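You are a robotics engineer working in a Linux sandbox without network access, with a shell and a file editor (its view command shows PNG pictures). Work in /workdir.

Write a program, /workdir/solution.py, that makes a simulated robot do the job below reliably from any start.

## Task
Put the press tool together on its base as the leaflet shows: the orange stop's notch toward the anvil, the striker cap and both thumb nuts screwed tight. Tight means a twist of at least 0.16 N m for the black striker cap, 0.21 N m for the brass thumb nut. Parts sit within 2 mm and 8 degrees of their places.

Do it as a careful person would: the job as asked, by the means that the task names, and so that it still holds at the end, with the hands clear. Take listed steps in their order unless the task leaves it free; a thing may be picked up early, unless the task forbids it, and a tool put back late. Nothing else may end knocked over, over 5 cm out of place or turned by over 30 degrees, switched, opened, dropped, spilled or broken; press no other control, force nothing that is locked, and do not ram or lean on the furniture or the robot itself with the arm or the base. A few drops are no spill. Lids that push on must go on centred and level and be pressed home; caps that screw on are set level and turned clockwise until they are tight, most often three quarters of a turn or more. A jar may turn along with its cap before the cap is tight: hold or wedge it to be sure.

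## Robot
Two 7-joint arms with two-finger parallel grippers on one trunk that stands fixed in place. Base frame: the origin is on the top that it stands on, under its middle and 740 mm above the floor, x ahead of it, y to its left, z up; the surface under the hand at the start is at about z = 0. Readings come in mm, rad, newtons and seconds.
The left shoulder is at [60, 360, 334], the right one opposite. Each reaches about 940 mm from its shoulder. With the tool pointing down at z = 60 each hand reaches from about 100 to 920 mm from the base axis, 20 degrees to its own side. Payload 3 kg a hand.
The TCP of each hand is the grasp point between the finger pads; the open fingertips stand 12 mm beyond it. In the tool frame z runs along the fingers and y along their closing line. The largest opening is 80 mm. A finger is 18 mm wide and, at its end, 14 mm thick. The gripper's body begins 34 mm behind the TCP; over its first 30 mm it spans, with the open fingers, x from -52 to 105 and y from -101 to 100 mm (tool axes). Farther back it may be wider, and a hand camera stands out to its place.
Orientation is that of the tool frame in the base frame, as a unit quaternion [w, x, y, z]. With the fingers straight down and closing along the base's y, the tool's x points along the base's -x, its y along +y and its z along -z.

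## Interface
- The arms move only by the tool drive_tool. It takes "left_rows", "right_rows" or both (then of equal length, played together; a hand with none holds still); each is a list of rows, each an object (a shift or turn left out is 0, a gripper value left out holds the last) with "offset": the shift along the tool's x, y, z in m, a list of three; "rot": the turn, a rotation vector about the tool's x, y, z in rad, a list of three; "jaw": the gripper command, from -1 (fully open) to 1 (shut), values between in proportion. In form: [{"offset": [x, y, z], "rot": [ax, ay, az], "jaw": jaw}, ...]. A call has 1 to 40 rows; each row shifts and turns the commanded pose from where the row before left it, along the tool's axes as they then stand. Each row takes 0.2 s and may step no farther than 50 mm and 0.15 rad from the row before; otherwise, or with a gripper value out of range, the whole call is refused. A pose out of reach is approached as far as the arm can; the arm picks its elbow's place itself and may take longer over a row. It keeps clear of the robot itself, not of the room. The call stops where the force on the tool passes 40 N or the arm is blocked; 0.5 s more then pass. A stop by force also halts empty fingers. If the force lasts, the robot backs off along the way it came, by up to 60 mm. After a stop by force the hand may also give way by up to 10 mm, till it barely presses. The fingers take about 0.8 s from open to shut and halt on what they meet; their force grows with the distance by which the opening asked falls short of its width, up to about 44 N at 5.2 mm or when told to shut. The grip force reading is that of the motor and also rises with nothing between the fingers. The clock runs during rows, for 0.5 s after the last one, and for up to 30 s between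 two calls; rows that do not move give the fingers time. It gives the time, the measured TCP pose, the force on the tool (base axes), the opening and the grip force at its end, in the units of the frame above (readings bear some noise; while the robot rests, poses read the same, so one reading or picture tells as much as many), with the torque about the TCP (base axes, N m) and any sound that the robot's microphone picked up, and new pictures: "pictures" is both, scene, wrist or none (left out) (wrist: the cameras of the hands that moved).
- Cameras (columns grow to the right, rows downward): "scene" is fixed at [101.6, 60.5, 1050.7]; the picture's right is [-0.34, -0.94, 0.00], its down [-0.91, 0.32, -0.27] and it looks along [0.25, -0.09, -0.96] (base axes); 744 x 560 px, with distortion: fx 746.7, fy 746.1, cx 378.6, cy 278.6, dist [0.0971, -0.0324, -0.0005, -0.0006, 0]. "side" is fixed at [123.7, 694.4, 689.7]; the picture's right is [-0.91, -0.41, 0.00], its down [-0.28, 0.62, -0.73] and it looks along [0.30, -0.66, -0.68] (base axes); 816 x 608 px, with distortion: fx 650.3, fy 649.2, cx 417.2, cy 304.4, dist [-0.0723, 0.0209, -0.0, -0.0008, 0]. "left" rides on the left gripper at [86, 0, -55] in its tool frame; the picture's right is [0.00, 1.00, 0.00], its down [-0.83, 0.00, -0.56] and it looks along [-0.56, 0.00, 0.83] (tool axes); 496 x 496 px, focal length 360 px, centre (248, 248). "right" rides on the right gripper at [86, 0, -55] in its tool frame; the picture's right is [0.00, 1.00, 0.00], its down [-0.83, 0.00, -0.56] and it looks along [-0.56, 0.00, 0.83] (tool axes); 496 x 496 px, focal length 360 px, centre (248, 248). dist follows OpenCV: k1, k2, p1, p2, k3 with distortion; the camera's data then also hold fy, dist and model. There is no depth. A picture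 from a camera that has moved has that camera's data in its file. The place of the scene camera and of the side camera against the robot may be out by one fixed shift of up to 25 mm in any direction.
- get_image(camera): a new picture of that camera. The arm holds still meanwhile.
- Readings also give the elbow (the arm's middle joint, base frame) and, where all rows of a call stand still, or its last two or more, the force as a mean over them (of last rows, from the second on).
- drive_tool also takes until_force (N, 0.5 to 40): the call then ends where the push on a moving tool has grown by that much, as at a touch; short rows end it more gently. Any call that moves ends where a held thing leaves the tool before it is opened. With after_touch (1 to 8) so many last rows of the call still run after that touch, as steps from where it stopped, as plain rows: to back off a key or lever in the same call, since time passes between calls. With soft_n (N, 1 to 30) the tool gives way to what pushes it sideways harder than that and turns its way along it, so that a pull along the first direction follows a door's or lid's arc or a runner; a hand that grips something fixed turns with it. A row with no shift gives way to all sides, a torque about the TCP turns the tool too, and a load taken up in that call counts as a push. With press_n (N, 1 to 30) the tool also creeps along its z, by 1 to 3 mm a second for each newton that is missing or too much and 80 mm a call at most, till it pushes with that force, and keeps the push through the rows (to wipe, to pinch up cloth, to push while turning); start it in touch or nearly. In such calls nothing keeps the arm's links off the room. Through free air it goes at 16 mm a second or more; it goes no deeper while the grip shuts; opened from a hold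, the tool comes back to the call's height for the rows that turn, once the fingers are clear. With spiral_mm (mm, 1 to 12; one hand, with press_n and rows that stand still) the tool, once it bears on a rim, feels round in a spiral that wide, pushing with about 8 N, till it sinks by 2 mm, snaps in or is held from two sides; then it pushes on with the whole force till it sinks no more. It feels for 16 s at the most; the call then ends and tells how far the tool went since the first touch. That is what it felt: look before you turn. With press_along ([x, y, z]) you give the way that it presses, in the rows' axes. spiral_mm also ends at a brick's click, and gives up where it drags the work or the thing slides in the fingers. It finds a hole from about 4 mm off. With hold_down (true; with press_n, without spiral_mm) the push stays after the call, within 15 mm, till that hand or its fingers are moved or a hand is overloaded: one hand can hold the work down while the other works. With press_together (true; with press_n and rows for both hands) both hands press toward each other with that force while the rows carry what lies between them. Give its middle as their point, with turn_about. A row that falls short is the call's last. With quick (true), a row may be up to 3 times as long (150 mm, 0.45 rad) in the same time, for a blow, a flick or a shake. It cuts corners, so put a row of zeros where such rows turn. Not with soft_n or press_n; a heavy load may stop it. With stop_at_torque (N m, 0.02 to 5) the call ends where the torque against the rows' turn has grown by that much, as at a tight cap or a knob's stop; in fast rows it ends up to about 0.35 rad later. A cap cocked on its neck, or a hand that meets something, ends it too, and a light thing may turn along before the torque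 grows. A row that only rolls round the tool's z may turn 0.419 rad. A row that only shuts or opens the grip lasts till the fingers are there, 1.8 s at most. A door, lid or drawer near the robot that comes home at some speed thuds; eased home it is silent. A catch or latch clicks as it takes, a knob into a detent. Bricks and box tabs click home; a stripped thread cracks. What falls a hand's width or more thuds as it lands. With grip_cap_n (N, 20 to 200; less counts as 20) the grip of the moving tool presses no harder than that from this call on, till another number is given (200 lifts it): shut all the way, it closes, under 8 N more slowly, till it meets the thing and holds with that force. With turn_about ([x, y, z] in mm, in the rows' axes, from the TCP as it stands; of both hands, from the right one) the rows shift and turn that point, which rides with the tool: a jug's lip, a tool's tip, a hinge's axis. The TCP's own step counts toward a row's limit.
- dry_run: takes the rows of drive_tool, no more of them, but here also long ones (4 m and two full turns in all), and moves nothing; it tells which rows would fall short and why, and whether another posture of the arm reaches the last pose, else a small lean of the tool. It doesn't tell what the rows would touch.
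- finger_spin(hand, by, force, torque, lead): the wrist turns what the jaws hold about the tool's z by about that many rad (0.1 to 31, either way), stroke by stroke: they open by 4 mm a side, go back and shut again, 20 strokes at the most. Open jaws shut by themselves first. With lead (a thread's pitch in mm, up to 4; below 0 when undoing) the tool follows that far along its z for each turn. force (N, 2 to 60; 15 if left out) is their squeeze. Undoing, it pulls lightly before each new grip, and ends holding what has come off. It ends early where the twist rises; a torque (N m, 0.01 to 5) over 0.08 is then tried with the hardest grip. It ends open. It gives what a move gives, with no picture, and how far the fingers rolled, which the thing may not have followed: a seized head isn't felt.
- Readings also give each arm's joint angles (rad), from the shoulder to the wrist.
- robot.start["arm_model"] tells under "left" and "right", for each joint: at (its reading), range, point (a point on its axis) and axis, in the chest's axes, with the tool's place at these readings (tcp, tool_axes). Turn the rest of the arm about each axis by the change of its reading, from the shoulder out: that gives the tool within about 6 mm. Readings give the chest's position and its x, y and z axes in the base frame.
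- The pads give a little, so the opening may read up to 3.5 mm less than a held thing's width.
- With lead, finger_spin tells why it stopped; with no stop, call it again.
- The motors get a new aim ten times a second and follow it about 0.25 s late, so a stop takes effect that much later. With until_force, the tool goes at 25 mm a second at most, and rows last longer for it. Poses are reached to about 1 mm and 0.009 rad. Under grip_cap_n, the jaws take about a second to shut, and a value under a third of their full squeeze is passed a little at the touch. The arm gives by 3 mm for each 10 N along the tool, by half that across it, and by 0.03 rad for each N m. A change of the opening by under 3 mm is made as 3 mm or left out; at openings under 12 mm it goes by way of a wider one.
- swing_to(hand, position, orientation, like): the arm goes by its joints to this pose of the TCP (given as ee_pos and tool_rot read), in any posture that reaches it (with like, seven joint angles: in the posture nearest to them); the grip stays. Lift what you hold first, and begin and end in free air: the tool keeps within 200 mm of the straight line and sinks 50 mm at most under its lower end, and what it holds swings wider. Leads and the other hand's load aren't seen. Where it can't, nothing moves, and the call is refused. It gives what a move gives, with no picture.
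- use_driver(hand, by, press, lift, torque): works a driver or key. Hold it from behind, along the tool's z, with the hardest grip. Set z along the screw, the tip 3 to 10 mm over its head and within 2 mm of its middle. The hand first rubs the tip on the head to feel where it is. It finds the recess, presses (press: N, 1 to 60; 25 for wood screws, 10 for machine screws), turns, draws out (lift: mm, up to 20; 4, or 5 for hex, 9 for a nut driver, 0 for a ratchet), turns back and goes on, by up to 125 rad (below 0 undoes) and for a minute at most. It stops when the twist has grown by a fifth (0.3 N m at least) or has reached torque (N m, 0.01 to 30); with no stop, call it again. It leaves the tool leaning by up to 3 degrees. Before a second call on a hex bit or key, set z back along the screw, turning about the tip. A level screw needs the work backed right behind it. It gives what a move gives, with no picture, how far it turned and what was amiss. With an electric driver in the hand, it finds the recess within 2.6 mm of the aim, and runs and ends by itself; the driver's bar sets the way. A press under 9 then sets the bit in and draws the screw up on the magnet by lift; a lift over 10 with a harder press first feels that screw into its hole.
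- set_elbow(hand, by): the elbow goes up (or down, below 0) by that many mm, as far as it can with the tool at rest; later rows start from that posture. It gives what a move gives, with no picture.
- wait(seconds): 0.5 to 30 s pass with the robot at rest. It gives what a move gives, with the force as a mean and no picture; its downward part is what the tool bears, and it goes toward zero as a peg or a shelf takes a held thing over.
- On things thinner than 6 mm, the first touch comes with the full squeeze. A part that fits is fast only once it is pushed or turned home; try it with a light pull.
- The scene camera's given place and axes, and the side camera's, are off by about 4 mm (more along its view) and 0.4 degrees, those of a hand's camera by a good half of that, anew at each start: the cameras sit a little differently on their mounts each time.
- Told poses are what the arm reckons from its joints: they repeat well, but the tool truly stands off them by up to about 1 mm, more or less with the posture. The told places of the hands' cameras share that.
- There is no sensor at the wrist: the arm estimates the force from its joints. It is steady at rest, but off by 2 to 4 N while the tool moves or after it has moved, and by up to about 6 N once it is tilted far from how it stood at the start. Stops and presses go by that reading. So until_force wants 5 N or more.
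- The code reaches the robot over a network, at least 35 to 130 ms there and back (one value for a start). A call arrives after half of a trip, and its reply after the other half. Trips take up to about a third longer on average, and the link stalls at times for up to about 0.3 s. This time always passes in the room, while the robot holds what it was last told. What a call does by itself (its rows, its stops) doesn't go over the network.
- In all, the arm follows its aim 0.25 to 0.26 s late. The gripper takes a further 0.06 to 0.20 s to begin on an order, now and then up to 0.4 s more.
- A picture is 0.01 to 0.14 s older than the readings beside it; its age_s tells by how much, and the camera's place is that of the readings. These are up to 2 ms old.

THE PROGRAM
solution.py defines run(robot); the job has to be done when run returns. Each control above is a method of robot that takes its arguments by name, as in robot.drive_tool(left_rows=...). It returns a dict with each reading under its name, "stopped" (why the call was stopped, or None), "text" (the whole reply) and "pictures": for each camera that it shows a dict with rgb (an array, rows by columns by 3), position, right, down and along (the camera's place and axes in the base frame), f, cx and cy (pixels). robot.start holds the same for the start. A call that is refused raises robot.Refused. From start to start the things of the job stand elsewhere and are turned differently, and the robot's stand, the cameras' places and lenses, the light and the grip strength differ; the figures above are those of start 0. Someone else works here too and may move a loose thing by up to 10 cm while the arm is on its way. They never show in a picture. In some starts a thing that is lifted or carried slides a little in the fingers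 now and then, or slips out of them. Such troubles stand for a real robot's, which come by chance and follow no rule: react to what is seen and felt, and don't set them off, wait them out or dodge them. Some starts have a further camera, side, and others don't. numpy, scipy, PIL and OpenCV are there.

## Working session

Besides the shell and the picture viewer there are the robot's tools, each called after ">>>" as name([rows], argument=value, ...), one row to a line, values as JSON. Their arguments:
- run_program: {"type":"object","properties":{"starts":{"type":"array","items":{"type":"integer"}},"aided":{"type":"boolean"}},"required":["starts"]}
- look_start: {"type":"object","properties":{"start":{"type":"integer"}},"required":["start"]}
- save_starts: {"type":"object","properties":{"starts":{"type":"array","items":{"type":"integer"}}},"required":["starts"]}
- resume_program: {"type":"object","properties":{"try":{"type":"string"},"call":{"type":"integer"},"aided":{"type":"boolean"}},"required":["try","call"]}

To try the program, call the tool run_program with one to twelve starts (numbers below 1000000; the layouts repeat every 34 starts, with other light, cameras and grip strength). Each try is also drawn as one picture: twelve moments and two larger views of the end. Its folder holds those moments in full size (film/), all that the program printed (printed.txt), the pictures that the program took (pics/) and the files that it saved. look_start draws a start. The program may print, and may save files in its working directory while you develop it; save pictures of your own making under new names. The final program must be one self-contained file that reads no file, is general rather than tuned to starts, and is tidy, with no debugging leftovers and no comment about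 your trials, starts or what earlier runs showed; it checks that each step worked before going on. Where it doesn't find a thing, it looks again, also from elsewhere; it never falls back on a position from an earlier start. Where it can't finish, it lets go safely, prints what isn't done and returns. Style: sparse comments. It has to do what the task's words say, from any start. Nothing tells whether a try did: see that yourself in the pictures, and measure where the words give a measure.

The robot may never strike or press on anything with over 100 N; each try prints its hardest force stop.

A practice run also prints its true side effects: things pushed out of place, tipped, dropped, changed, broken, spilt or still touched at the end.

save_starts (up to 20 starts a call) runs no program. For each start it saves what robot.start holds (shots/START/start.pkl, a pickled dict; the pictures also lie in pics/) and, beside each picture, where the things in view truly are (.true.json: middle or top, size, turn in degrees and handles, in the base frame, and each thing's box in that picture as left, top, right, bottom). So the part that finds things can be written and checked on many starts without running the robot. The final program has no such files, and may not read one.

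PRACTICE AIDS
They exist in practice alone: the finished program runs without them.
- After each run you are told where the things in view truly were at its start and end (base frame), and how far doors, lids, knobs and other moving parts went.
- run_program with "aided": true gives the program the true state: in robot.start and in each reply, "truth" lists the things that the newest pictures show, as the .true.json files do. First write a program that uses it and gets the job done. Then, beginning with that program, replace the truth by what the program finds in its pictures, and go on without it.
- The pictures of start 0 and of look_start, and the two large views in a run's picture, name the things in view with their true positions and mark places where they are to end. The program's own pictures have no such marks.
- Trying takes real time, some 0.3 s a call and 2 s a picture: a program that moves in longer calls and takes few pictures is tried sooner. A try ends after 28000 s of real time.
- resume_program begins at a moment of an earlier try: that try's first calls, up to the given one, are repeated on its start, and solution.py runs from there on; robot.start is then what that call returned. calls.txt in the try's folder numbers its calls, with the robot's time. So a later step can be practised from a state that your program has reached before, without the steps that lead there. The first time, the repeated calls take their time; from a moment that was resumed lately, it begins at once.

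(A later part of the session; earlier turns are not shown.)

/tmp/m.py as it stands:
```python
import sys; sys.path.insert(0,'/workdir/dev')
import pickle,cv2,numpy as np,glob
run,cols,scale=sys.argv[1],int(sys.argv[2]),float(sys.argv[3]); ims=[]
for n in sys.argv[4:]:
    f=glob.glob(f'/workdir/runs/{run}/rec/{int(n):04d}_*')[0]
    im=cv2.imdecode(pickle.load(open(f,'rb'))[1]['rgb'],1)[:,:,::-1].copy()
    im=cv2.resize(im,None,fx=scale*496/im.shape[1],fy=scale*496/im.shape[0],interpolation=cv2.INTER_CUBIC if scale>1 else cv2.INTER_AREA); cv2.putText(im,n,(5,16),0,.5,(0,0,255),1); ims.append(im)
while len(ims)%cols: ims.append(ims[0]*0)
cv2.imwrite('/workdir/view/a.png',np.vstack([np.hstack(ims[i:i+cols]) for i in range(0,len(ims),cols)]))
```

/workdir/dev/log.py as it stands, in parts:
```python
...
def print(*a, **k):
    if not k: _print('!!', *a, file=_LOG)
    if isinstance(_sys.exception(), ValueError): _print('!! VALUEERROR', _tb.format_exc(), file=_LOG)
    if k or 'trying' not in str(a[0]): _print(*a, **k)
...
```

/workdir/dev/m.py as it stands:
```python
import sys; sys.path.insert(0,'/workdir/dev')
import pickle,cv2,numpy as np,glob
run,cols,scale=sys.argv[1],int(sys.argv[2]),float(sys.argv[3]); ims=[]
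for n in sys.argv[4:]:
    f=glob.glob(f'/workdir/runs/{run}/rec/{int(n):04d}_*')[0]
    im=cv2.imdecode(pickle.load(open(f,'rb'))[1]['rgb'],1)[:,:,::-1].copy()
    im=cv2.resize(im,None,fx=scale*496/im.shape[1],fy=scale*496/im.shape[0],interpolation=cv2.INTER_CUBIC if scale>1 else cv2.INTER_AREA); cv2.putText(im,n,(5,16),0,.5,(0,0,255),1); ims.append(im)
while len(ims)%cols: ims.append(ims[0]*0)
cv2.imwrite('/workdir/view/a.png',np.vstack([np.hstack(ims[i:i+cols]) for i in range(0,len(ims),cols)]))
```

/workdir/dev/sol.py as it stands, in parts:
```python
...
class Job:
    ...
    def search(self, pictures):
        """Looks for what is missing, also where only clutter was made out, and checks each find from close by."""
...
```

```bash
cd /workdir; for s in 207 233 205; do echo == $s; grep -n "DROP\|^!!\|find_part\|HELD\|inspect\|force on\|put_down\|blocked\|insert" runs/034_start$s/log.txt | tail -n +3| cut -c1-170 | head -60; done
```

```text
== 207
63:< find_part -> True <anvil [  75.2 -117.9   11. ] tilt 0 s0.92 sh0.92 n88 t0.94 c0.06 err [-0.8  0.1  0. ] true tilt 0> 0.1s
67:< find_part -> True <anvil [  75.5 -117.8   11. ] tilt 0 s0.91 sh0.91 n92 t0.83 c0.07 err [-0.5  0.2  0. ] true tilt 0> 0.1s
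76:< HELD anvil true-grasp [ 1.3 -0.  -0.4] tilt 0 seen-true [-1.2  0.1  0.6] tilt 1 sh 0.91
81:< HELD anvil true-grasp [ 0.6 -0.2  0.2] tilt 1 seen-true [-0.6  0.1  0. ] tilt 0 sh 0.94
89:DROP anvil [306.5  28.6  89. ] 1.8240462911823205
91:!! dropped on purpose; trying again
102:< find_part -> True <anvil [303.2  32.9  25. ] tilt 0 s0.69 sh0.69 n59 t0.90 c0.41 err [-1.8  0.9 -3. ] true tilt 16> 0.1s
106:< find_part -> True <anvil [304.2  32.7  25. ] tilt 0 s0.23 sh0.26 n63 t0.78 c0.47 err [-0.8  0.7 -3. ] true tilt 16> 0.1s
112:< HELD anvil true-grasp [-0.   0.1 -0.3] tilt 4 seen-true [-0.9  0.3  0.4] tilt 1 sh 0.69
117:< HELD anvil true-grasp [-0.2  0.6  0.3] tilt 4 seen-true [-0.8 -0.  -0.1] tilt 0 sh 0.81
124:DROP anvil [306.8  29.6  76.7] 2.1068960433086428
126:!! dropped on purpose; trying again
137:< find_part -> True <anvil [306.5  29.8  25. ] tilt 0 s0.80 sh0.80 n59 t0.92 c0.40 err [ 0.5 -0.2  0. ] true tilt 0> 0.1s
141:< find_part -> True <anvil [305.8  29.8  25. ] tilt 0 s0.91 sh0.94 n62 t0.79 c0.43 err [-0.2 -0.2  0. ] true tilt 0> 0.1s
149:< HELD anvil true-grasp [1.3 0.  0.4] tilt 0 seen-true [-1.   0.  -0.1] tilt 0 sh 0.88
154:< HELD anvil true-grasp [ 0.8 -0.1  0.3] tilt 1 seen-true [-0.8  0.1  0.1] tilt 0 sh 0.95
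160:DROP anvil [307.2  32.2  78.2] 2.9077301771756847
162:!! dropped on purpose; trying again
173:< find_part -> True <anvil [303.7  27.5  25. ] tilt 0 s0.53 sh0.53 n58 t0.86 c0.40 err [-1.3 -1.5 -5. ] true tilt 30> 0.1s
177:< find_part -> True <anvil [301.   25.9  25. ] tilt 0 s0.32 sh0.32 n62 t0.94 c0.43 err [-4.  -3.1 -5. ] true tilt 30> 0.1s
185:< HELD anvil true-grasp [ 5.2  0.2 -6.2] tilt 31 seen-true [-1.3 -0.2  0.8] tilt 30 sh 0.99
188:  #120 t219.0 drive l [301.6  24.8  66.8] F [ 1.3 -2.1 -1.2] Tz -0.15 gap 29.2 34.5  the force on the tool passed its limit at 41 N (the readings 
189:!! the left hand did not get through: stopped in row 6 (left hand): the force on the tool passed its limit at 41 N (the readings are from after the stop); the command
194:> put_down left
203:  #130 t237.6 drive l [250.2 215.8  20. ] F [ 1.1 -1.2  2.2] Tz 0.03 gap 29.2 34.9 {'until_force': 7} the force on the tool changed by as much as was asked; the c 
214:< inspect <anvil [250.1 216.4   0. ]> [<anvil [250.1 216.4  11. ] tilt 0 s0.87 sh0.87 n264 t0.96 c0.00 err [0.1 0.4 0. ] true tilt 0>] kept 3.6s
220:< find_part -> True <anvil [249.8 216.3  11. ] tilt 0 s0.93 sh0.93 n88 t0.94 c0.08 err [-0.2  0.3  0. ] true tilt 0> 0.1s
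224:< find_part -> True <anvil [250.  216.6  11. ] tilt 0 s0.99 sh0.99 n92 t0.87 c0.10 err [0.  0.6 0. ] true tilt 0> 0.1s
232:< HELD anvil true-grasp [ 0.3  0.2 -0.1] tilt 0 seen-true [-0.6 -0.3 -0.4] tilt 0 sh 1.00
237:< HELD anvil true-grasp [ 0.4  0.2 -0.6] tilt 1 seen-true [-1.  -0.2  0.2] tilt 0 sh 0.99
243:DROP anvil [306.1  28.8  87.6] 1.8240462911823205
245:!! dropped on purpose; trying again
256:< find_part -> True <anvil [304.1  34.7  25. ] tilt 0 s0.74 sh0.74 n58 t0.91 c0.40 err [-0.9  2.7 -4. ] true tilt 18> 0.1s
260:< find_part -> True <anvil [305.1  33.6  25. ] tilt 0 s0.37 sh0.37 n62 t0.84 c0.40 err [ 0.1  1.6 -4. ] true tilt 18> 0.1s
268:< HELD anvil true-grasp [ 1.5 -0.  -5.2] tilt 18 seen-true [-0.8 -0.  -0.3] tilt 15 sh 0.49
273:< HELD anvil true-grasp [ 1.7  0.7 -4.7] tilt 3 seen-true [-1.2 -0.8 -0.7] tilt 0 sh 0.51
276:  #179 t309.8 drive r [306.9  30.4  39. ] F [ 0.4 -1.2 -1.5] Tz 0.05 gap 29.4 34.8 {'until_force': 10} the force on the tool passed its limit at 40 N (the readings 
277:  #180 t312.6 drive r [307.1  30.1  38.3] F [-0.8 -1.   1.9] Tz -0.05 gap 29.4 35.1 {'press_n': 12, 'spiral_mm': 3} the force on the tool passed its limit at 40 N (th
278:< insert -> False 0.0s
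280:!! the anvil did not go in; trying again
285:> put_down right
300:< inspect <anvil [249.9 215.6   0. ]> [<anvil [249.9 215.6  11. ] tilt 0 s0.86 sh0.86 n264 t0.96 c0.00 err [-0.1  0.6  0. ] true tilt 0>] kept 4.2s
306:< find_part -> True <anvil [249.7 216.2  11. ] tilt 0 s0.99 sh0.99 n88 t0.95 c0.06 err [-0.3  1.2  0. ] true tilt 0> 0.1s
310:< find_part -> True <anvil [249.9 216.3  11. ] tilt 0 s0.91 sh0.91 n92 t0.86 c0.05 err [-0.1  1.3  0. ] true tilt 0> 0.1s
318:< HELD anvil true-grasp [1.2 0.1 0.1] tilt 0 seen-true [-1.4 -0.2  0.5] tilt 0 sh 0.85
323:< HELD anvil true-grasp [ 0.8 -0.1  0.6] tilt 0 seen-true [-0.9  0.1  0. ] tilt 0 sh 0.87
326:< insert -> True 0.0s
335:!! The press tool is together.
== 233
59:< find_part -> True <anvil [ 319.9 -198.6   11. ] tilt 0 s0.85 sh0.85 n88 t0.94 c0.00 err [-0.1  0.4  0. ] true tilt 0> 0.1s
63:< find_part -> True <anvil [ 319.8 -199.8   11. ] tilt 0 s0.93 sh0.93 n92 t0.84 c0.02 err [-0.2 -0.8  0. ] true tilt 0> 0.1s
72:< HELD anvil true-grasp [ 0.6  0.1 -0.1] tilt 0 seen-true [-0.5 -0.2  0.6] tilt 0 sh 0.92
77:< HELD anvil true-grasp [ 1.   0.5 -0.6] tilt 0 seen-true [-0.9 -0.6  1. ] tilt 0 sh 0.93
83:DROP anvil [343.4 -63.8  83.9] 2.5061612966238953
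85:!! dropped on purpose; trying again
96:< find_part -> True <anvil [337.3 -66.4  25. ] tilt 0 s0.59 sh0.59 n59 t0.88 c0.40 err [-2.7  0.6 -4. ] true tilt 19> 0.1s
100:< find_part -> True <anvil [338.9 -66.7  25. ] tilt 0 s0.32 sh0.32 n63 t0.82 c0.41 err [-1.1  0.3 -4. ] true tilt 19> 0.1s
108:< HELD anvil true-grasp [-0.1  0.2 -2.9] tilt 14 seen-true [0.4 0.  0.4] tilt 14 sh 0.61
113:< HELD anvil true-grasp [ 0.6  0.6 -2. ] tilt 1 seen-true [-0.8 -0.4 -0.3] tilt 0 sh 0.82
119:DROP anvil [342.2 -60.8  83.2] 2.5325959302601078
121:!! dropped on purpose; trying again
132:< find_part -> True <anvil [339.8 -64.4  25. ] tilt 0 s0.74 sh0.74 n58 t0.89 c0.40 err [-1.2  1.6  0. ] true tilt 0> 0.1s
136:< find_part -> True <anvil [340.8 -65.8  25. ] tilt 0 s0.90 sh0.90 n62 t0.79 c0.40 err [-0.2  0.2  0. ] true tilt 0> 0.1s
144:< HELD anvil true-grasp [0.  0.6 0.4] tilt 0 seen-true [-0.9 -0.7 -0. ] tilt 1 sh 0.87
149:< HELD anvil true-grasp [-1.1  0.5  0.2] tilt 0 seen-true [ 0.2 -0.5  0.2] tilt 0 sh 0.93
156:DROP anvil [341.6 -60.6  77.7] 4.29064703087372
158:!! dropped on purpose; trying again
169:< find_part -> True <anvil [339.9 -64.1  25. ] tilt 0 s0.76 sh0.76 n58 t0.88 c0.40 err [-1.1  1.9  0. ] true tilt 0> 0.1s
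173:< find_part -> True <anvil [341.1 -65.5  25. ] tilt 0 s0.87 sh0.87 n62 t0.78 c0.40 err [0.1 0.5 0. ] true tilt 0> 0.1s
180:< HELD anvil true-grasp [ 0.3 -0.3  0.2] tilt 0 seen-true [-0.8  0.3  0.1] tilt 1 sh 0.88
185:< HELD anvil true-grasp [ 0.5  0.  -0.1] tilt 0 seen-true [-1.  -0.1  0.4] tilt 0 sh 0.89
191:DROP anvil [341.7 -60.6  77.3] 4.29064703087372
193:!! dropped on purpose; trying again
204:< find_part -> True <anvil [340.2 -67.2  25. ] tilt 0 s0.58 sh0.58 n58 t0.83 c0.40 err [-0.8 -1.2 -6. ] true tilt 32> 0.1s
208:< find_part -> True <anvil [341.1 -66.2  25. ] tilt 0 s0.33 sh0.33 n62 t0.95 c0.40 err [ 0.1 -0.2 -6. ] true tilt 32> 0.1s
215:< HELD anvil true-grasp [-0.1 -0.1 -5.8] tilt 32 seen-true [ 4.3  0.1 -2.4] tilt 28 sh 0.56
218:  #137 t242.9 drive l [341.9 -66.2  54.5] F [ 0.4 -0.9 -0.7] Tz 0.03 gap 29.3 34.0  the force on the tool passed its limit at 58 N (the readings 
219:!! the left hand did not get through: stopped in row 5 (left hand): the force on the tool passed its limit at 58 N (the readings are from after the stop); the command
224:> put_down left
231:  #145 t258.7 drive l [ 275.9 -235.1   19. ] F [ 0.5 -1.7  0.4] Tz 0.26 gap 29.3 33.9 {'until_force': 7} the force on the tool changed by as much as was asked; the c 
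241:< inspect <anvil [ 276.8 -239.     0. ]> [<anvil [ 276.8 -239.    11. ] tilt 0 s0.79 sh0.79 n268 t0.93 c0.00 err [-1.2  1.   0. ] true tilt 0>] kept 5.1s
247:< find_part -> True <anvil [ 277.3 -239.2   11. ] tilt 0 s0.95 sh0.95 n88 t0.93 c0.01 err [-0.7  0.8  0. ] true tilt 0> 0.1s
251:< find_part -> True <anvil [ 276.9 -239.4   11. ] tilt 0 s0.91 sh0.91 n92 t0.89 c0.05 err [-1.1  0.6  0. ] true tilt 0> 0.1s
260:< HELD anvil true-grasp [-1.1  0.5 -0.2] tilt 0 seen-true [ 0.7 -0.6  0.1] tilt 0 sh 0.77
265:< HELD anvil true-grasp [-0.2  0.1  0.3] tilt 0 seen-true [-0.5 -0.2 -0.2] tilt 1 sh 0.73
268:< insert -> True 0.0s
279:!! The press tool is together.
== 205
90:< find_part -> True <anvil [ 281.8 -140.8   11. ] tilt 0 s0.88 sh0.88 n88 t0.93 c0.00 err [0.8 0.2 0. ] true tilt 0> 0.1s
94:< find_part -> True <anvil [ 282.3 -141.4   11. ] tilt 0 s0.85 sh0.85 n92 t0.82 c0.00 err [ 1.3 -0.4  0. ] true tilt 0> 0.1s
104:!! the left arm was stopped on its way: stopped (left hand): the held thing left the tool; the commanded pose is now the measured one; trying again
123:< inspect <anvil [437.9 -35.   11. ] tilt 0 s0.86 sh0.86 n73 t0.95 c0.00 err [-1.1  1.   0. ] true tilt 0> [<anvil [437.9 -35.   11. ] tilt 0 s0.85 sh0.85 n264 t0.95 
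130:< find_part -> True <anvil [437.9 -35.5  11. ] tilt 0 s0.96 sh0.96 n57 t0.90 c0.00 err [-1.1  0.5  0. ] true tilt 0> 0.1s
134:< find_part -> False <anvil [437.9 -35.5  11. ] tilt 0 s0.00 sh0.00 n0 t0.00 c0.00 err [-1.1  0.5  0. ] true tilt 0> 0.2s
148:< inspect <anvil [438.  -35.1  11. ] tilt 0 s0.82 sh0.82 n61 t0.94 c0.00 err [-1.   0.9  0. ] true tilt 0> [<anvil [438.  -35.1  11. ] tilt 0 s0.88 sh0.88 n264 t0.96 
155:< find_part -> True <anvil [437.9 -35.7  11. ] tilt 0 s0.96 sh0.96 n55 t0.90 c0.00 err [-1.1  0.3  0. ] true tilt 0> 0.1s
159:< find_part -> False <anvil [437.9 -35.7  11. ] tilt 0 s0.00 sh0.00 n0 t0.00 c0.01 err [-1.1  0.3  0. ] true tilt 0> 0.1s
173:< inspect <anvil [438. -35.  11.] tilt 0 s0.78 sh0.78 n60 t0.96 c0.00 err [-1.  1.  0.] true tilt 0> [<anvil [438. -35.  11.] tilt 0 s0.88 sh0.88 n264 t0.96 c0.00 err
180:< find_part -> True <anvil [438.  -35.5  11. ] tilt 0 s0.96 sh0.96 n55 t0.88 c0.00 err [-1.   0.5  0. ] true tilt 0> 0.1s
184:< find_part -> False <anvil [438.  -35.5  11. ] tilt 0 s0.00 sh0.00 n0 t0.00 c0.01 err [-1.   0.5  0. ] true tilt 0> 0.1s
198:< inspect <anvil [438.  -34.9  11. ] tilt 0 s0.78 sh0.78 n60 t0.94 c0.00 err [-1.   1.1  0. ] true tilt 0> [<anvil [438.  -34.9  11. ] tilt 0 s0.86 sh0.86 n264 t0.96 
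205:< find_part -> True <anvil [438.1 -35.4  11. ] tilt 0 s0.96 sh0.96 n56 t0.89 c0.00 err [-0.9  0.6  0. ] true tilt 0> 0.1s
209:< find_part -> False <anvil [438.1 -35.4  11. ] tilt 0 s0.00 sh0.00 n0 t0.00 c0.00 err [-0.9  0.6  0. ] true tilt 0> 0.1s
223:< inspect <anvil [438.  -35.1  11. ] tilt 0 s0.80 sh0.80 n60 t0.94 c0.00 err [-1.   0.9  0. ] true tilt 0> [<anvil [438.  -35.1  11. ] tilt 0 s0.86 sh0.86 n264 t0.95 
230:< find_part -> True <anvil [438.1 -35.4  11. ] tilt 0 s0.95 sh0.95 n57 t0.90 c0.00 err [-0.9  0.6  0. ] true tilt 0> 0.1s
234:< find_part -> False <anvil [438.1 -35.4  11. ] tilt 0 s0.00 sh0.00 n0 t0.00 c0.01 err [-0.9  0.6  0. ] true tilt 0> 0.1s
248:< inspect <anvil [437.9 -35.2  11. ] tilt 0 s0.83 sh0.83 n60 t0.94 c0.00 err [-1.1  0.8  0. ] true tilt 0> [<anvil [437.9 -35.2  11. ] tilt 0 s0.88 sh0.88 n264 t0.96 
255:< find_part -> True <anvil [438.1 -35.5  11. ] tilt 0 s0.93 sh0.93 n57 t0.89 c0.00 err [-0.9  0.5  0. ] true tilt 0> 0.1s
259:< find_part -> False <anvil [438.1 -35.5  11. ] tilt 0 s0.00 sh0.00 n0 t0.00 c0.01 err [-0.9  0.5  0. ] true tilt 0> 0.1s
273:< inspect <anvil [438.  -34.7  11. ] tilt 0 s0.80 sh0.80 n60 t0.95 c0.00 err [-1.   1.3  0. ] true tilt 0> [<anvil [438.  -34.7  11. ] tilt 0 s0.88 sh0.88 n264 t0.96 
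280:< find_part -> True <anvil [439.8 -35.4  11. ] tilt 0 s0.91 sh0.91 n77 t0.94 c0.00 err [0.8 0.6 0. ] true tilt 0> 0.1s
284:< find_part -> True <anvil [440.  -35.5  11. ] tilt 0 s0.94 sh0.94 n69 t0.81 c0.07 err [1.  0.5 0. ] true tilt 0> 0.1s
294:< HELD anvil true-grasp [-0.  -0.7 -0.1] tilt 0 seen-true [-0.5  0.6  0.4] tilt 0 sh 0.91
299:< HELD anvil true-grasp [-0.3 -0.1  0.1] tilt 0 seen-true [-0.5 -0.1  0.4] tilt 0 sh 0.87
307:DROP anvil [187.4 117.7  77.8] 2.3433676666652907
309:!! dropped on purpose; trying again
322:< find_part -> True <anvil [186.6 117.   25. ] tilt 0 s0.77 sh0.77 n76 t0.97 c0.40 err [-0.4 -0.   0. ] true tilt 0> 0.1s
326:< find_part -> True <anvil [186.2 116.2  25. ] tilt 0 s0.94 sh0.94 n77 t0.99 c0.40 err [-0.8 -0.8  0. ] true tilt 0> 0.1s
334:< HELD anvil true-grasp [-0.4 -0.8 -0.7] tilt 0 seen-true [0.2 0.8 0. ] tilt 0 sh 0.97
339:< HELD anvil true-grasp [-0.4 -0.6 -1.5] tilt 0 seen-true [0.3 0.6 0.8] tilt 0 sh 0.96
345:DROP anvil [188.4 117.4  88.3] 2.187962287597145
347:!! dropped on purpose; trying again
358:< find_part -> True <anvil [186.9 120.6  25. ] tilt 0 s0.96 sh0.96 n76 t0.96 c0.40 err [-0.1  2.6 -3. ] true tilt 16> 0.1s
362:< find_part -> True <anvil [187.9 120.6  25. ] tilt 0 s0.44 sh0.44 n73 t0.89 c0.40 err [ 0.9  2.6 -3. ] true tilt 16> 0.1s
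370:< HELD anvil true-grasp [ 3.9 -1.1  0.1] tilt 14 seen-true [-3.6  1.   0.1] tilt 0 sh 0.60
375:< HELD anvil true-grasp [ 4.  -1.  -0.3] tilt 14 seen-true [-3.9  0.9  0.5] tilt 0 sh 0.58
381:DROP anvil [189.3 122.4  92.6] 2.911028081938877
383:!! dropped on purpose; trying again
394:< find_part -> True <anvil [189.  119.9  25. ] tilt 0 s0.78 sh0.78 n76 t0.95 c0.40 err [ 1.   1.9 -4. ] true tilt 18> 0.1s
398:< find_part -> True <anvil [189.9 119.9  25. ] tilt 0 s0.38 sh0.38 n73 t0.86 c0.41 err [ 1.9  1.9 -4. ] true tilt 18> 0.1s
406:< HELD anvil true-grasp [3.7 0.3 0.3] tilt 18 seen-true [ 0.8 -0.2 -0.4] tilt 17 sh 0.76
411:< HELD anvil true-grasp [ 4.1  0.1 -0.8] tilt 2 seen-true [ 0.6 -0.1  0.7] tilt 0 sh 0.72
418:DROP anvil [184.9 119.2  78.4] 2.303132211193425
420:!! dropped on purpose; trying again
431:< find_part -> True <anvil [189.8 114.6  25. ] tilt 0 s0.68 sh0.68 n76 t0.91 c0.40 err [ 1.8 -1.4 -3. ] true tilt 16> 0.1s
435:< find_part -> True <anvil [190. 115.  25.] tilt 0 s0.54 sh0.54 n72 t0.92 c0.40 err [ 2. -1. -3.] true tilt 16> 0.1s
441:< HELD anvil true-grasp [ 0.8 -0.1  0.5] tilt 3 seen-true [-0.6 -0.   0.8] tilt 0 sh 0.88
446:< HELD anvil true-grasp [ 0.3 -0.1  1.2] tilt 3 seen-true [ 0.1 -0.  -0. ] tilt 1 sh 0.86
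450:< insert -> True 0.0s
460:!! The press tool is together.
```

```bash
cd /workdir; sed -n 124,136p runs/034_start205/log.txt | cut -c1-200; python3 dev/m.py 034_start205 2 1.2 $(sed -n 124,136p runs/034_start205/log.txt | grep " pic " | sed 's/ *#\([0-9]*\).*/\1/' | head -2); cat dev/tplan.py; cat src/25_plan.py
```

```text
< direct_pick -> [leg(right 0.7 gap 52) grip(30 0.0 askew 0.0 lie 0) leg(right 1.8 gap 38)] 0.4s
> pick <anvil [437.9 -35.   11. ] tilt 0 s0.86 sh0.86 n73 t0.95 c0.00 err [-1.1  1.   0. ] true tilt 0> leg(right 0.7 gap 52) grip(30 0.0 askew 0.0 lie 0) leg(right 1.8 gap 38)
  #91 t173.6 drive r [476.4  32.4 195.6] F [-2.  -1.2 -0.1] Tz 0.03 gap 52.0 0.0   
  #92 t179.2 swing r [437.8 -35.2 135.7] F [-2.9 -0.9  1.5] Tz -0.01 gap 52.0 0.1   
  #93 t180.3 swing r [438.2 -34.8  84.1] F [-3.6 -0.9  1.5] Tz -0.07 gap 52.0 0.0   
  #94 pic right
< find_part -> True <anvil [437.9 -35.5  11. ] tilt 0 s0.96 sh0.96 n57 t0.90 c0.00 err [-1.1  0.5  0. ] true tilt 0> 0.1s
  #95 t182.0 drive r [437.9 -35.4  48.4] F [-1.6 -1.6  0.9] Tz 0.06 gap 52.0 0.2   
  #96 t183.6 drive r [438.1 -35.3  24.3] F [-2.7 -2.8  1.7] Tz 0.08 gap 52.0 0.1 {'until_force': 12}  
  #97 pic right
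< find_part -> False <anvil [437.9 -35.5  11. ] tilt 0 s0.00 sh0.00 n0 t0.00 c0.00 err [-1.1  0.5  0. ] true tilt 0> 0.2s
  #98 t185.5 drive r [437.5 -35.6  83.4] F [-1.3 -1.9  0.1] Tz -0.05 gap 52.0 0.1   
> find_near [437.9 -35.5   0. ]
import sys,time; sys.path.insert(0,'/workdir/dev')
from tw import *
def job_at(run,n,walls):
    f=glob.glob(f'/workdir/runs/{run}/rec/{n:04d}_*')[0]
    c,p,reading,truth=rec(f); rig=Rig(FakeRobot(reading)); room=rig.room; room.right_wall,room.back_wall=walls
    for k,p,R in reading['state']['things']:
        if k in SHAPES: room.things.append(Thing(k,Pose(p,R),12 if k=='leaflet' else 1.5))
    room.things+=[leaflet_stand(l) for l in room.of('leaflet')]
    job=Job(rig)
    for seat in job.seats:
        for t in room.of(seat.kind):
            if np.linalg.norm(t.pose.pos-job.base.pose(seat.pose.pos))<5: seat.part=t; seat.tight=True
    return job
if __name__=='__main__':
  for run,n,walls,kind in (('028_start63',720,(-738,745),'cap'),('028_start64',603,(-838,745),'cap')):
    job=job_at(run,n-3 if run.endswith('63') else 600,walls); part=job.loose(kind)[0]
    part.pose=flat_pose(*part.middle[:2],0,np.arctan2(*part.pose.rot[1::-1,2]))@resting('cap',LIES['cap'][2])
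    print(part.lie,part.middle,[(g.cost,g.lie) for g in grips_for(part)])
    for g in grips_for(part):
        for h in job.rig.hands:
            leg=plan_pick(job.rig,h,part,g)
            r=job.rest_leg(h,Load(kind,g.tool.inverse(),g),[part]) if leg else None
            print(g.cost,h.name,leg and round(leg.cost,1),r and (round(r.cost,1),Thing(kind,r.part).lie))


# ---------------------------------------------------------------- clearance and planning

def box_balls(x, y, z, radius, spacing):
    """Balls that line the faces of a box given by its three spans."""
    axes = [np.linspace(lo + radius, hi - radius, max(int(np.ceil((hi - lo - 2 * radius) / spacing)), 1) + 1)
            for lo, hi in map(sorted, (x, y, z))]
    grid = np.stack(np.meshgrid(*axes), -1).reshape(-1, 3)
    grid = grid[((grid == grid.min(0)) | (grid == grid.max(0))).any(1)]
    return np.c_[grid, np.full(len(grid), radius)]


HAND_BODY = np.concatenate([
    box_balls((-21, 21), (-103, 103), (-52, -34), 7, 9),
    box_balls((-22, 22), (-103, 103), (-118, -44), 21, 14),
    box_balls((-32, 32), (-45, 45), (-125, -70), 24, 16),
    box_balls((-52, -28), (-16, 16), (-83, -44), 2, 8),
    box_balls((75, 111), (-16, 16), (-86, -49), 4, 8),
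    [(x, 0, -95 + (x - 28) * 0.39, 8) for x in range(28, 85, 6)]])
HAND_CORE = np.array([(0, y, z, 24) for y in (-80, -40, 0, 40, 80) for z in (-55, -92)]
                     + [(93, 0, -67, 22), (55, 0, -84, 10), (-40, 0, -62, 22), (0, 0, -10, 24)], float)
HAND_MIDDLE, HAND_RADIUS = vec(0, 0, -50), 135.0
FAR = 40.0


@functools.lru_cache(maxsize=64)
def finger_balls(gap):
    return np.concatenate([box_balls((-half, half), (s * (gap / 2 + inner), s * (gap / 2 + outer)), z, 2, 6) for s in (1, -1)
                           for half, inner, outer, z in ((9, 0, 15, (-5, 12)), (10, 6, 21, (-14, -4)), (10.5, 10, 27, (-34, -13)))])


def hand_balls(gap, load=None):
    """The hand in the tool's frame, with a held thing whose pose is given in that frame."""
    held = [np.c_[load.pose(load.shape.corners), np.zeros(len(load.shape.corners))]] if load else []
    return np.concatenate([HAND_BODY, finger_balls(gap)] + held)


def fixture(solids, pose, doubt):
    return Thing("fixture", pose, doubt, Shape(solids))


def arm_mount(shoulder, doubt):
    return fixture([drum(74, 0, 135), drum(62, 0, 270), Solid(75, 92, 25, 0, 15, x=-78), Solid(70, 70, 25, 0, 95, x=-75)],
                   flat_pose(*shoulder[:2]), doubt)


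def both_mounts(doubt):
    return [arm_mount((60, y), doubt) for y in (360, -360)]


MAST = [fixture([drum(50, 0, 80), Solid(82, 27, 4, 96, 118, x=-8)], Pose(), 10.0),
        fixture([Solid(17, 17, 3, 0, 720)], Pose((0, 0, 116), rot_y(-0.2)), 14.0),
        fixture([Solid(60, 110, 10, 810, 920, x=-130)], Pose(), 14.0)]


class Room:
    """What is known of the table: its bounds and the things on it."""

    def __init__(self):
        self.right_wall, self.back_wall = -490.0, 690.0
        self.things = []

    def of(self, kind):
        return [t for t in self.things if t.kind == kind]

    def wall_gap(self, points):
        return np.minimum(points[..., 1] - self.right_wall, self.back_wall - points[..., 0])

    def workable(self, points):
        """Which points of the top are far enough from its edges and from the robot for a hand to get there."""
        inside = (self.wall_gap(points) > 30) & (points[..., 0] > -20) & (points[..., 1] < 720)
        return inside & np.all([t.distance(points) > 0 for t in MAST[:1] + both_mounts(20.0)], axis=0)


def body_balls(arm, q):
    return np.r_[np.c_[arm.balls(q), LINK_BALLS[:, 4]], np.c_[arm.tool(q)(HAND_CORE[:, :3]), HAND_CORE[:, 3]]]


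PARKED = [vec(turn, back, 0, bend, 0, wrist, 0) for back, bend, wrist in ((-0.35, 1.75, 1.5), (-0.45, 1.0, 1.9))
          for turn in (0, -0.7, 0.7, -1.4, 1.4)]


class Obstacles:
    """The solids of some things, each with an upright box round it for a quick first test."""

    def __init__(self, things):
        pairs = [(thing, solid) for thing in things for solid in thing.shape.solids]
        self.solids = [(thing.pose.inverse(), solid, thing.doubt) for thing, solid in pairs]
        self.centres = np.array([thing.pose(solid.centre) for thing, solid in pairs])
        self.halves = np.array([np.abs(thing.pose.rot) @ solid.half + thing.doubt + FAR for thing, solid in pairs])

    def gap(self, points, radii):
        """The least distance of each batch of balls, or FAR."""
        flat, sizes = points.reshape(-1, 3), np.tile(radii, len(points))
        low, high = (np.ascontiguousarray(flat.T) + s * sizes for s in (-1, 1))
        first, last, gaps = self.centres - self.halves, self.centres + self.halves, np.full(len(flat), FAR)
        for k in np.flatnonzero(((first < high.max(1)) & (last > low.min(1))).all(1)):
            near = np.flatnonzero(((first[k, :, None] < high) & (last[k, :, None] > low)).all(0))
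            if len(near):
                inverse, solid, doubt = self.solids[k]
                gaps[near] = np.minimum(gaps[near], solid.distance(inverse(flat[near])) - doubt - sizes[near])
        return gaps.reshape(len(points), -1).min(1)


class Planner:
    """Finds postures and ways for one arm. With no posture given, the other arm is taken to make way."""

    def __init__(self, arm, room, other_arm, other_q=None, skip=()):
        self.arm, self.room = arm, room
        self.mount = Obstacles([arm_mount(arm.shoulder, 25.0)])
        self.obstacles = Obstacles(MAST + [arm_mount(other_arm.shoulder, 29.0)] + [t for t in room.things if t not in skip])
        self.other = body_balls(other_arm, PARKED[0])[:FIRST_UPPER + 3] if other_q is None else body_balls(other_arm, other_q)
        self.other[:FIRST_UPPER, 3] += 17

    def other_gap(self, points):
        squares = (points ** 2).sum(-1)[..., None] - 2 * points @ self.other[:, :3].T + (self.other[:, :3] ** 2).sum(1)
        return (np.sqrt(np.maximum(squares, 0)) - self.other[:, 3]).min(-1) - 24

    def hand_gap(self, places, rots, balls):
        """Clearance of the hand at a batch of tool poses; the table counts only when it is touched."""
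        points, radii = places[:, None] + balls[:, :3] @ rots.transpose(0, 2, 1), balls[:, 3]
        over_table = (points[..., 2] - radii).min(1)
        gap = np.minimum(self.obstacles.gap(points, radii), self.mount.gap(points, radii))
        gap = np.minimum(gap, (self.room.wall_gap(points) - radii).min(1))
        near = self.other_gap(places + rots @ HAND_MIDDLE) < HAND_RADIUS + gap
        gap[near] = np.minimum(gap[near], (self.other_gap(points[near]) - radii).min(1))
        return np.where(over_table < -0.01, over_table, gap)

    def arm_gap(self, q):
        """Clearance of the links at a batch of postures, from the room and from the robot."""
        centres, radii = self.arm.balls(q), LINK_BALLS[:, 4]
        moving, sizes = centres[:, FIRST_UPPER:], radii[FIRST_UPPER:]
        gap = (np.min([self.room.wall_gap(moving), moving[..., 2] - 30, self.other_gap(moving)], axis=0) - sizes).min(1)
        gap = np.min([gap, self.obstacles.gap(moving, sizes), self.mount.gap(centres[:, FIRST_FORE:], radii[FIRST_FORE:])], axis=0)
        places, rots = self.arm.frames(q)
        ends = np.concatenate([centres[:, FIRST_WRIST:], places[:, 6:] + HAND_CORE[:, :3] @ rots[:, 6].transpose(0, 2, 1)], 1)
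        near = slice(0, FIRST_UPPER + 3)
        apart = np.linalg.norm(ends[:, :, None] - centres[:, None, near], axis=-1)
        own = apart - np.r_[radii[FIRST_WRIST:], HAND_CORE[:, 3]][:, None] - radii[near]
        return np.minimum(gap, (own - np.where(np.arange(near.stop) < FIRST_UPPER, 27, 10)).min((1, 2)))

    def gap(self, q, balls):
        places, rots = self.arm.frames(q)
        return np.minimum(self.arm_gap(q), self.hand_gap(places[:, 6], rots[:, 6], balls))

    def strain(self, q, gap=FAR):
        """How awkward postures are."""
        twisted = 0.35 * np.abs(q[:, 2]) + 0.45 * np.abs(q[:, 4]) + 0.15 * np.abs(q[:, 0])
        stretched = 2 * np.maximum(1.0 - q[:, 3], 0)
        cramped = 8 * np.maximum(0.25 - self.arm.slack(q), 0) + 3 * np.maximum(-0.6 - q[:, 1], 0) + 0.04 * (FAR - gap)
        shunned = (np.abs(q[:, None] - self.arm.shunned)[..., :6].max(-1) < 0.4).sum(1)
        return twisted + stretched + cramped + 6 * self.arm.folded(q) + 4 * shunned

    def fit_postures(self, pose):
        q = self.arm.postures(pose, 0.03)
        return q[(self.arm.slack(q) > 0.05) & (q[:, 3] > 0.62)]

    def least_cost(self, pose, now):
        """About the least that it can cost to reach a pose."""
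        q = self.fit_postures(pose)
        return (self.strain(q) + 0.08 * np.abs(q - now).sum(1)).min(initial=np.inf)

    def reach(self, poses, balls, now, limit):
        """The cost and the first posture of the best way to run through poses, or None if it is over the limit."""
        steps = [poses[0]]
        for a, b in zip(poses, poses[1:]):
            length, angle = a.apart(b)
            count = int(max(length / 35, angle / 0.3)) + 1
            steps += [a.toward(b, (i + 1) / count) for i in range(count)]
        hand = self.hand_gap(np.array([p.pos for p in steps]), np.array([p.rot for p in steps]), balls).min()
        if hand < 0:
            return None
        tightness = 3 / (1.5 + hand)
        q = self.fit_postures(steps[-1])
        q = q[self.strain(q) + tightness < limit]
        cost = np.zeros(len(q))
        for pose in steps[::-1]:
            if not len(q):
                return None
            q, good = self.arm.follow(q, pose)
            gap = self.arm_gap(q)
            cost = np.maximum(cost, self.strain(q, gap))
            order = np.argsort(cost)
            order = order[(good & (gap > 0) & (self.arm.slack(q) > 0.05) & (cost + tightness < limit))[order]]
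            keep = np.r_[order[:6], order[6::max(len(order) // 14, 1)]]
            q, cost = q[keep], cost[keep]
        cost = cost + 0.08 * np.abs(q - now).sum(1) + tightness
        return (cost.min(), q[cost.argmin()]) if (cost < limit).any() else None

    def swing_is_clear(self, a, b, balls, margins):
        """Whether the straight way between two postures is clear and keeps the tool near its chord."""
        share = np.linspace(0, 1, int(np.abs(b - a).max() / 0.05) + 3)
        q = a + share[:, None] * (b - a)
        places = self.arm.frames(q)[0][:, 6]
        chord = places[0] + share[:, None] * (places[-1] - places[0])
        if np.linalg.norm(places - chord, axis=1).max() > 170 or places[:, 2].min() < places[[0, -1], 2].min() - 35:
            return False
        travel = np.abs(b - a).max() * share
        wanted = np.minimum(np.minimum(margins[0] - 2 + 12 * travel, margins[1] - 2 + 12 * travel[::-1]), 14)
        return all((self.gap(q[k::3], balls) > wanted[k::3]).all() for k in (1, 2, 0))

    def waypoints(self, start, goal, spread, rng):
        """Postures over both ends and strewn about the way between them, half of them tilted like the ends."""
        share = np.r_[0, 1, np.clip(rng.uniform(-0.1, 1.1, 60), 0, 1)][:, None]
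        q = start + share * (goal - start)
        q[2:] += rng.normal(0, spread, (60, 7)) * (0.7, 0.5, 0.7, 0.5, 1.0, 0.6, 0.7)
        places, rots = (values[:, 6] for values in self.arm.frames(q))
        up = apply(rots, unit(rots[0, 2] + share * (rots[1, 2] - rots[0, 2])))
        places[2:, 2] = np.maximum(places[:2, 2].min(), 110) + spread * 200 * rng.random(60)
        places[:2, 2] += spread * 130
        tidy = self.arm.follow(q, Pose(places, from_rotvec(np.cross(up, UP)) @ rots))[0]
        q = np.r_[tidy[:2], rng.permutation(np.r_[tidy[2:32], q[32:]])]
        q = np.clip(q, self.arm.low + 0.07, self.arm.high - 0.07)
        return q[(self.arm.frames(q)[0][:, 6, 2] > 70) & (self.arm.folded(q) < 0.5)]

    def route(self, start, goal, balls, rng):
        """Postures to swing through from start to goal, or None."""
        nodes, blocked = np.array([start, goal]), set()
        for spread in (0, 0.4, 0.25, 0.9, 1.6):
            if spread:
                extra = self.waypoints(start, goal, spread, rng)
                nodes = np.r_[nodes, extra[self.gap(extra, balls) > 10][:26]]
            margins = self.gap(nodes, balls)
            places, rots = (values[:, 6] for values in self.arm.frames(nodes))
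            toll = 0.4 + np.maximum(places[:, 2] - max(places[:2, 2].max(), 150), 0) / 200
            toll += 2 * np.linalg.norm(rots[:, None, 2] - rots[:2, 2], axis=-1).min(1)
            length = np.linalg.norm(nodes[:, None] - nodes, axis=-1)
            queue, done, budget = [(length[0, 1], 0.0, (0,))], set(), len(blocked) + 200
            while queue and len(blocked) < budget:
                _, spent, path = heapq.heappop(queue)
                last, hop = path[-1], list(path[-2:])
                if last in done or path[-2:] in blocked:
                    continue
                if last and not self.swing_is_clear(*nodes[hop], balls, margins[hop]):
                    blocked.add(path[-2:])
                    continue
                if last == 1:
                    return list(nodes[list(path[1:])])
                done.add(last)
                for n in set(range(len(nodes))) - done:
                    cost = spent + length[last, n] + toll[n] * (n != 1)
                    heapq.heappush(queue, (cost + 1.5 * length[n, 1], cost, path + (n,)))
        return None
```

View /workdir/view/a.png

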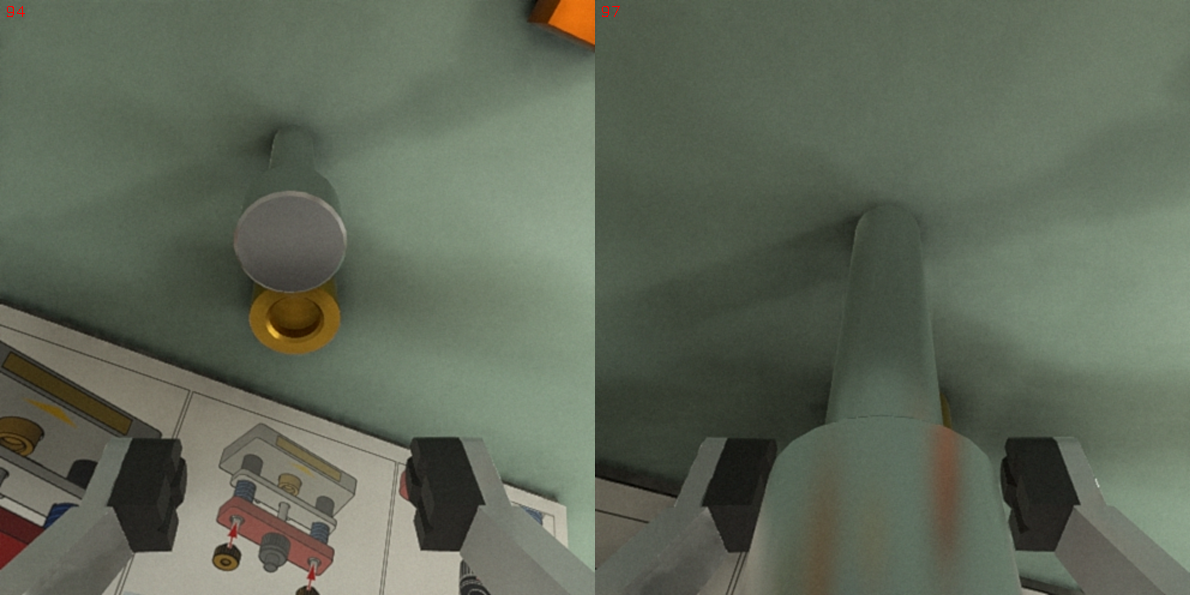

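```bash
cd /workdir; for k in anvil dowel stop collar stripper spring plate punch cap nut; do grep -h "HELD $k" runs/02[6-9]*/log.txt runs/03[01]*/log.txt | python3 -c "
import sys,re,numpy as np
r=[]
for l in sys.stdin:
    m=re.search(r'true-grasp \[(.*?)\] tilt (\S+) seen-true \[(.*?)\] tilt (\S+) sh ([\d.]+)',l)
    g=np.array(m[1].split(),float); e=np.array(m[3].split(),float)
    r.append((float(m[5]),np.linalg.norm(g),np.linalg.norm(e),np.linalg.norm(g+e)))
r=np.array(r); np.set_printoptions(precision=2,suppress=True)
ok=r[:,2]<2.5
print('$k',len(r),'sh(ok)',np.percentile(r[ok,0],[0,2,10,50]),'bad',[tuple(x.round(2).tolist()) for x in r[~ok][:6,[0,2]]],'seen-off>3.5:',(r[:,3]>3.5).sum())
"; done
```

```text
anvil 84 sh(ok) [0.61 0.71 0.82 0.91] bad [(0.97, 2.54)] seen-off>3.5: 0
dowel 172 sh(ok) [0.46 0.52 0.6  0.76] bad [(0.79, 7.44), (0.82, 8.02), (0.73, 8.04), (0.77, 7.94), (0.47, 4.01), (0.48, 4.11)] seen-off>3.5: 4
stop 84 sh(ok) [0.49 0.53 0.79 0.86] bad [(0.56, 5.02), (0.55, 5.11), (0.57, 5.2), (0.57, 4.9)] seen-off>3.5: 0
collar 160 sh(ok) [0.58 0.61 0.76 0.88] bad [(0.72, 2.61), (0.56, 2.62)] seen-off>3.5: 2
stripper 82 sh(ok) [0.38 0.56 0.64 0.81] bad [(0.11, 20.03)] seen-off>3.5: 9
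spring 156 sh(ok) [0.45 0.5  0.52 0.62] bad [(0.74, 2.66), (0.77, 2.79), (0.77, 3.46), (0.79, 3.1), (0.57, 2.88), (0.65, 2.97)] seen-off>3.5: 2
plate 78 sh(ok) [0.59 0.63 0.68 0.78] bad [(0.41, 4.42), (0.45, 8.71)] seen-off>3.5: 5
punch 74 sh(ok) [0.51 0.51 0.59 0.77] bad [(0.64, 3.33), (0.6, 3.21)] seen-off>3.5: 0
cap 74 sh(ok) [0.59 0.6  0.64 0.71] bad [(0.68, 2.53)] seen-off>3.5: 3
nut 144 sh(ok) [0.43 0.48 0.6  0.7 ] bad [(0.62, 2.8), (0.66, 2.63), (0.57, 2.89)] seen-off>3.5: 2
```

```bash
cd /workdir; grep -n "HELD \(dowel\|stop\|stripper\|plate\)" runs/02[6-9]*/log.txt runs/03[01]*/log.txt | python3 -c "
import sys,re,numpy as np
for l in sys.stdin:
    m=re.search(r'true-grasp \[(.*?)\] tilt (\S+) seen-true \[(.*?)\] tilt (\S+) sh ([\d.]+)',l)
    g=np.array(m[1].split(),float); e=np.array(m[3].split(),float)
    if np.linalg.norm(e)>2.5 or np.linalg.norm(g+e)>3.5: print(l.strip()[5:])
"
```

```text
026_start114/log.txt:281:< HELD stripper true-grasp [-9.   0.8  6.4] tilt 9 seen-true [-0.3 -0.8  0.4] tilt 9 sh 0.97
026_start114/log.txt:286:< HELD stripper true-grasp [-16.9  -0.3  11.3] tilt 8 seen-true [ 0.7  0.3 -1.9] tilt 8 sh 0.63
026_start114/log.txt:296:< HELD stripper true-grasp [-35.9  -0.7  15.6] tilt 16 seen-true [-1.3  0.7  1.2] tilt 16 sh 0.38
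026_start114/log.txt:301:< HELD stripper true-grasp [-33.2  11.3  13.5] tilt 14 seen-true [ 16.1 -11.3  -3.8] tilt 1 sh 0.11
026_start79/log.txt:302:< HELD stripper true-grasp [ 1.5 -0.2  3.8] tilt 1 seen-true [-0.4  0.2 -0.2] tilt 1 sh 0.64
026_start83/log.txt:429:< HELD plate true-grasp [1.6 0.6 5.8] tilt 0 seen-true [ 0.1 -0.6 -0.4] tilt 0 sh 0.80
026_start83/log.txt:434:< HELD plate true-grasp [ 1.4 -0.2  5.5] tilt 0 seen-true [ 0.3  0.2 -0.2] tilt 0 sh 0.76
026_start86/log.txt:110:< HELD dowel true-grasp [-3.   0.   0.4] tilt 0 seen-true [-5.6 -0.   4.9] tilt 7 sh 0.79
026_start86/log.txt:115:< HELD dowel true-grasp [-2.8  0.5  0.1] tilt 7 seen-true [-6.  -0.5  5.3] tilt 1 sh 0.82
026_start86/log.txt:129:< HELD dowel true-grasp [-1.9  0.8 -0.2] tilt 1 seen-true [-6.4 -0.8  4.8] tilt 1 sh 0.73
026_start86/log.txt:134:< HELD dowel true-grasp [-1.9  0.8 -0.2] tilt 1 seen-true [-6.2 -0.8  4.9] tilt 1 sh 0.77
026_start86/log.txt:221:< HELD dowel true-grasp [-3.7  0.7  0.1] tilt 0 seen-true [ 3.9 -0.7 -0.6] tilt 0 sh 0.47
026_start86/log.txt:226:< HELD dowel true-grasp [-4.2  0.7  0.6] tilt 0 seen-true [ 3.9 -0.7 -1.1] tilt 2 sh 0.48
026_start88/log.txt:274:< HELD stripper true-grasp [-0.3 -0.1  4.2] tilt 1 seen-true [0.5 0.1 0.2] tilt 0 sh 0.86
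026_start88/log.txt:279:< HELD stripper true-grasp [ 0.2 -0.1  4.4] tilt 0 seen-true [-0.1  0.1  0.1] tilt 0 sh 0.84
027_start150/log.txt:386:< HELD plate true-grasp [-2.5 -0.9  2.4] tilt 1 seen-true [ 3.3  0.9 -2.8] tilt 1 sh 0.41
027_start73/log.txt:324:< HELD stripper true-grasp [-0.1  0.5  4.8] tilt 1 seen-true [-0.4 -0.4  0.3] tilt 0 sh 0.86
027_start73/log.txt:329:< HELD stripper true-grasp [ 0.  -0.4  5.4] tilt 0 seen-true [-0.5  0.4 -0.3] tilt 0 sh 0.82
028_start62/log.txt:209:< HELD dowel true-grasp [ 4.6  0.6 -1.8] tilt 1 seen-true [-4.7 -0.5  3. ] tilt 1 sh 0.88
028_start62/log.txt:214:< HELD dowel true-grasp [ 4.6  0.9 -1.9] tilt 1 seen-true [-4.8 -0.8  3.1] tilt 0 sh 0.93
030_start220/log.txt:380:< HELD plate true-grasp [-0.8  0.8  0.8] tilt 1 seen-true [-3.1 -0.8  8.1] tilt 17 sh 0.45
030_start232/log.txt:178:< HELD stop true-grasp [ 4.2 -0.5 -2.5] tilt 0 seen-true [-4.3  0.7  2.5] tilt 0 sh 0.56
030_start232/log.txt:183:< HELD stop true-grasp [ 4.5  0.2 -2.2] tilt 0 seen-true [-4.5  0.3  2.4] tilt 1 sh 0.55
030_start232/log.txt:196:< HELD stop true-grasp [ 4.9  0.2 -1.9] tilt 0 seen-true [-4.7  0.4  2.2] tilt 1 sh 0.57
030_start232/log.txt:201:< HELD stop true-grasp [ 4.4 -0.2 -2.2] tilt 1 seen-true [-4.2  0.8  2.4] tilt 0 sh 0.57
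031_start205/log.txt:417:< HELD plate true-grasp [-1.9 -0.1  6.7] tilt 0 seen-true [-0.9 -0.   1.2] tilt 2 sh 0.59
031_start205/log.txt:422:< HELD plate true-grasp [-1.8 -0.3  6.9] tilt 2 seen-true [-0.8  0.1  1. ] tilt 0 sh 0.61
```

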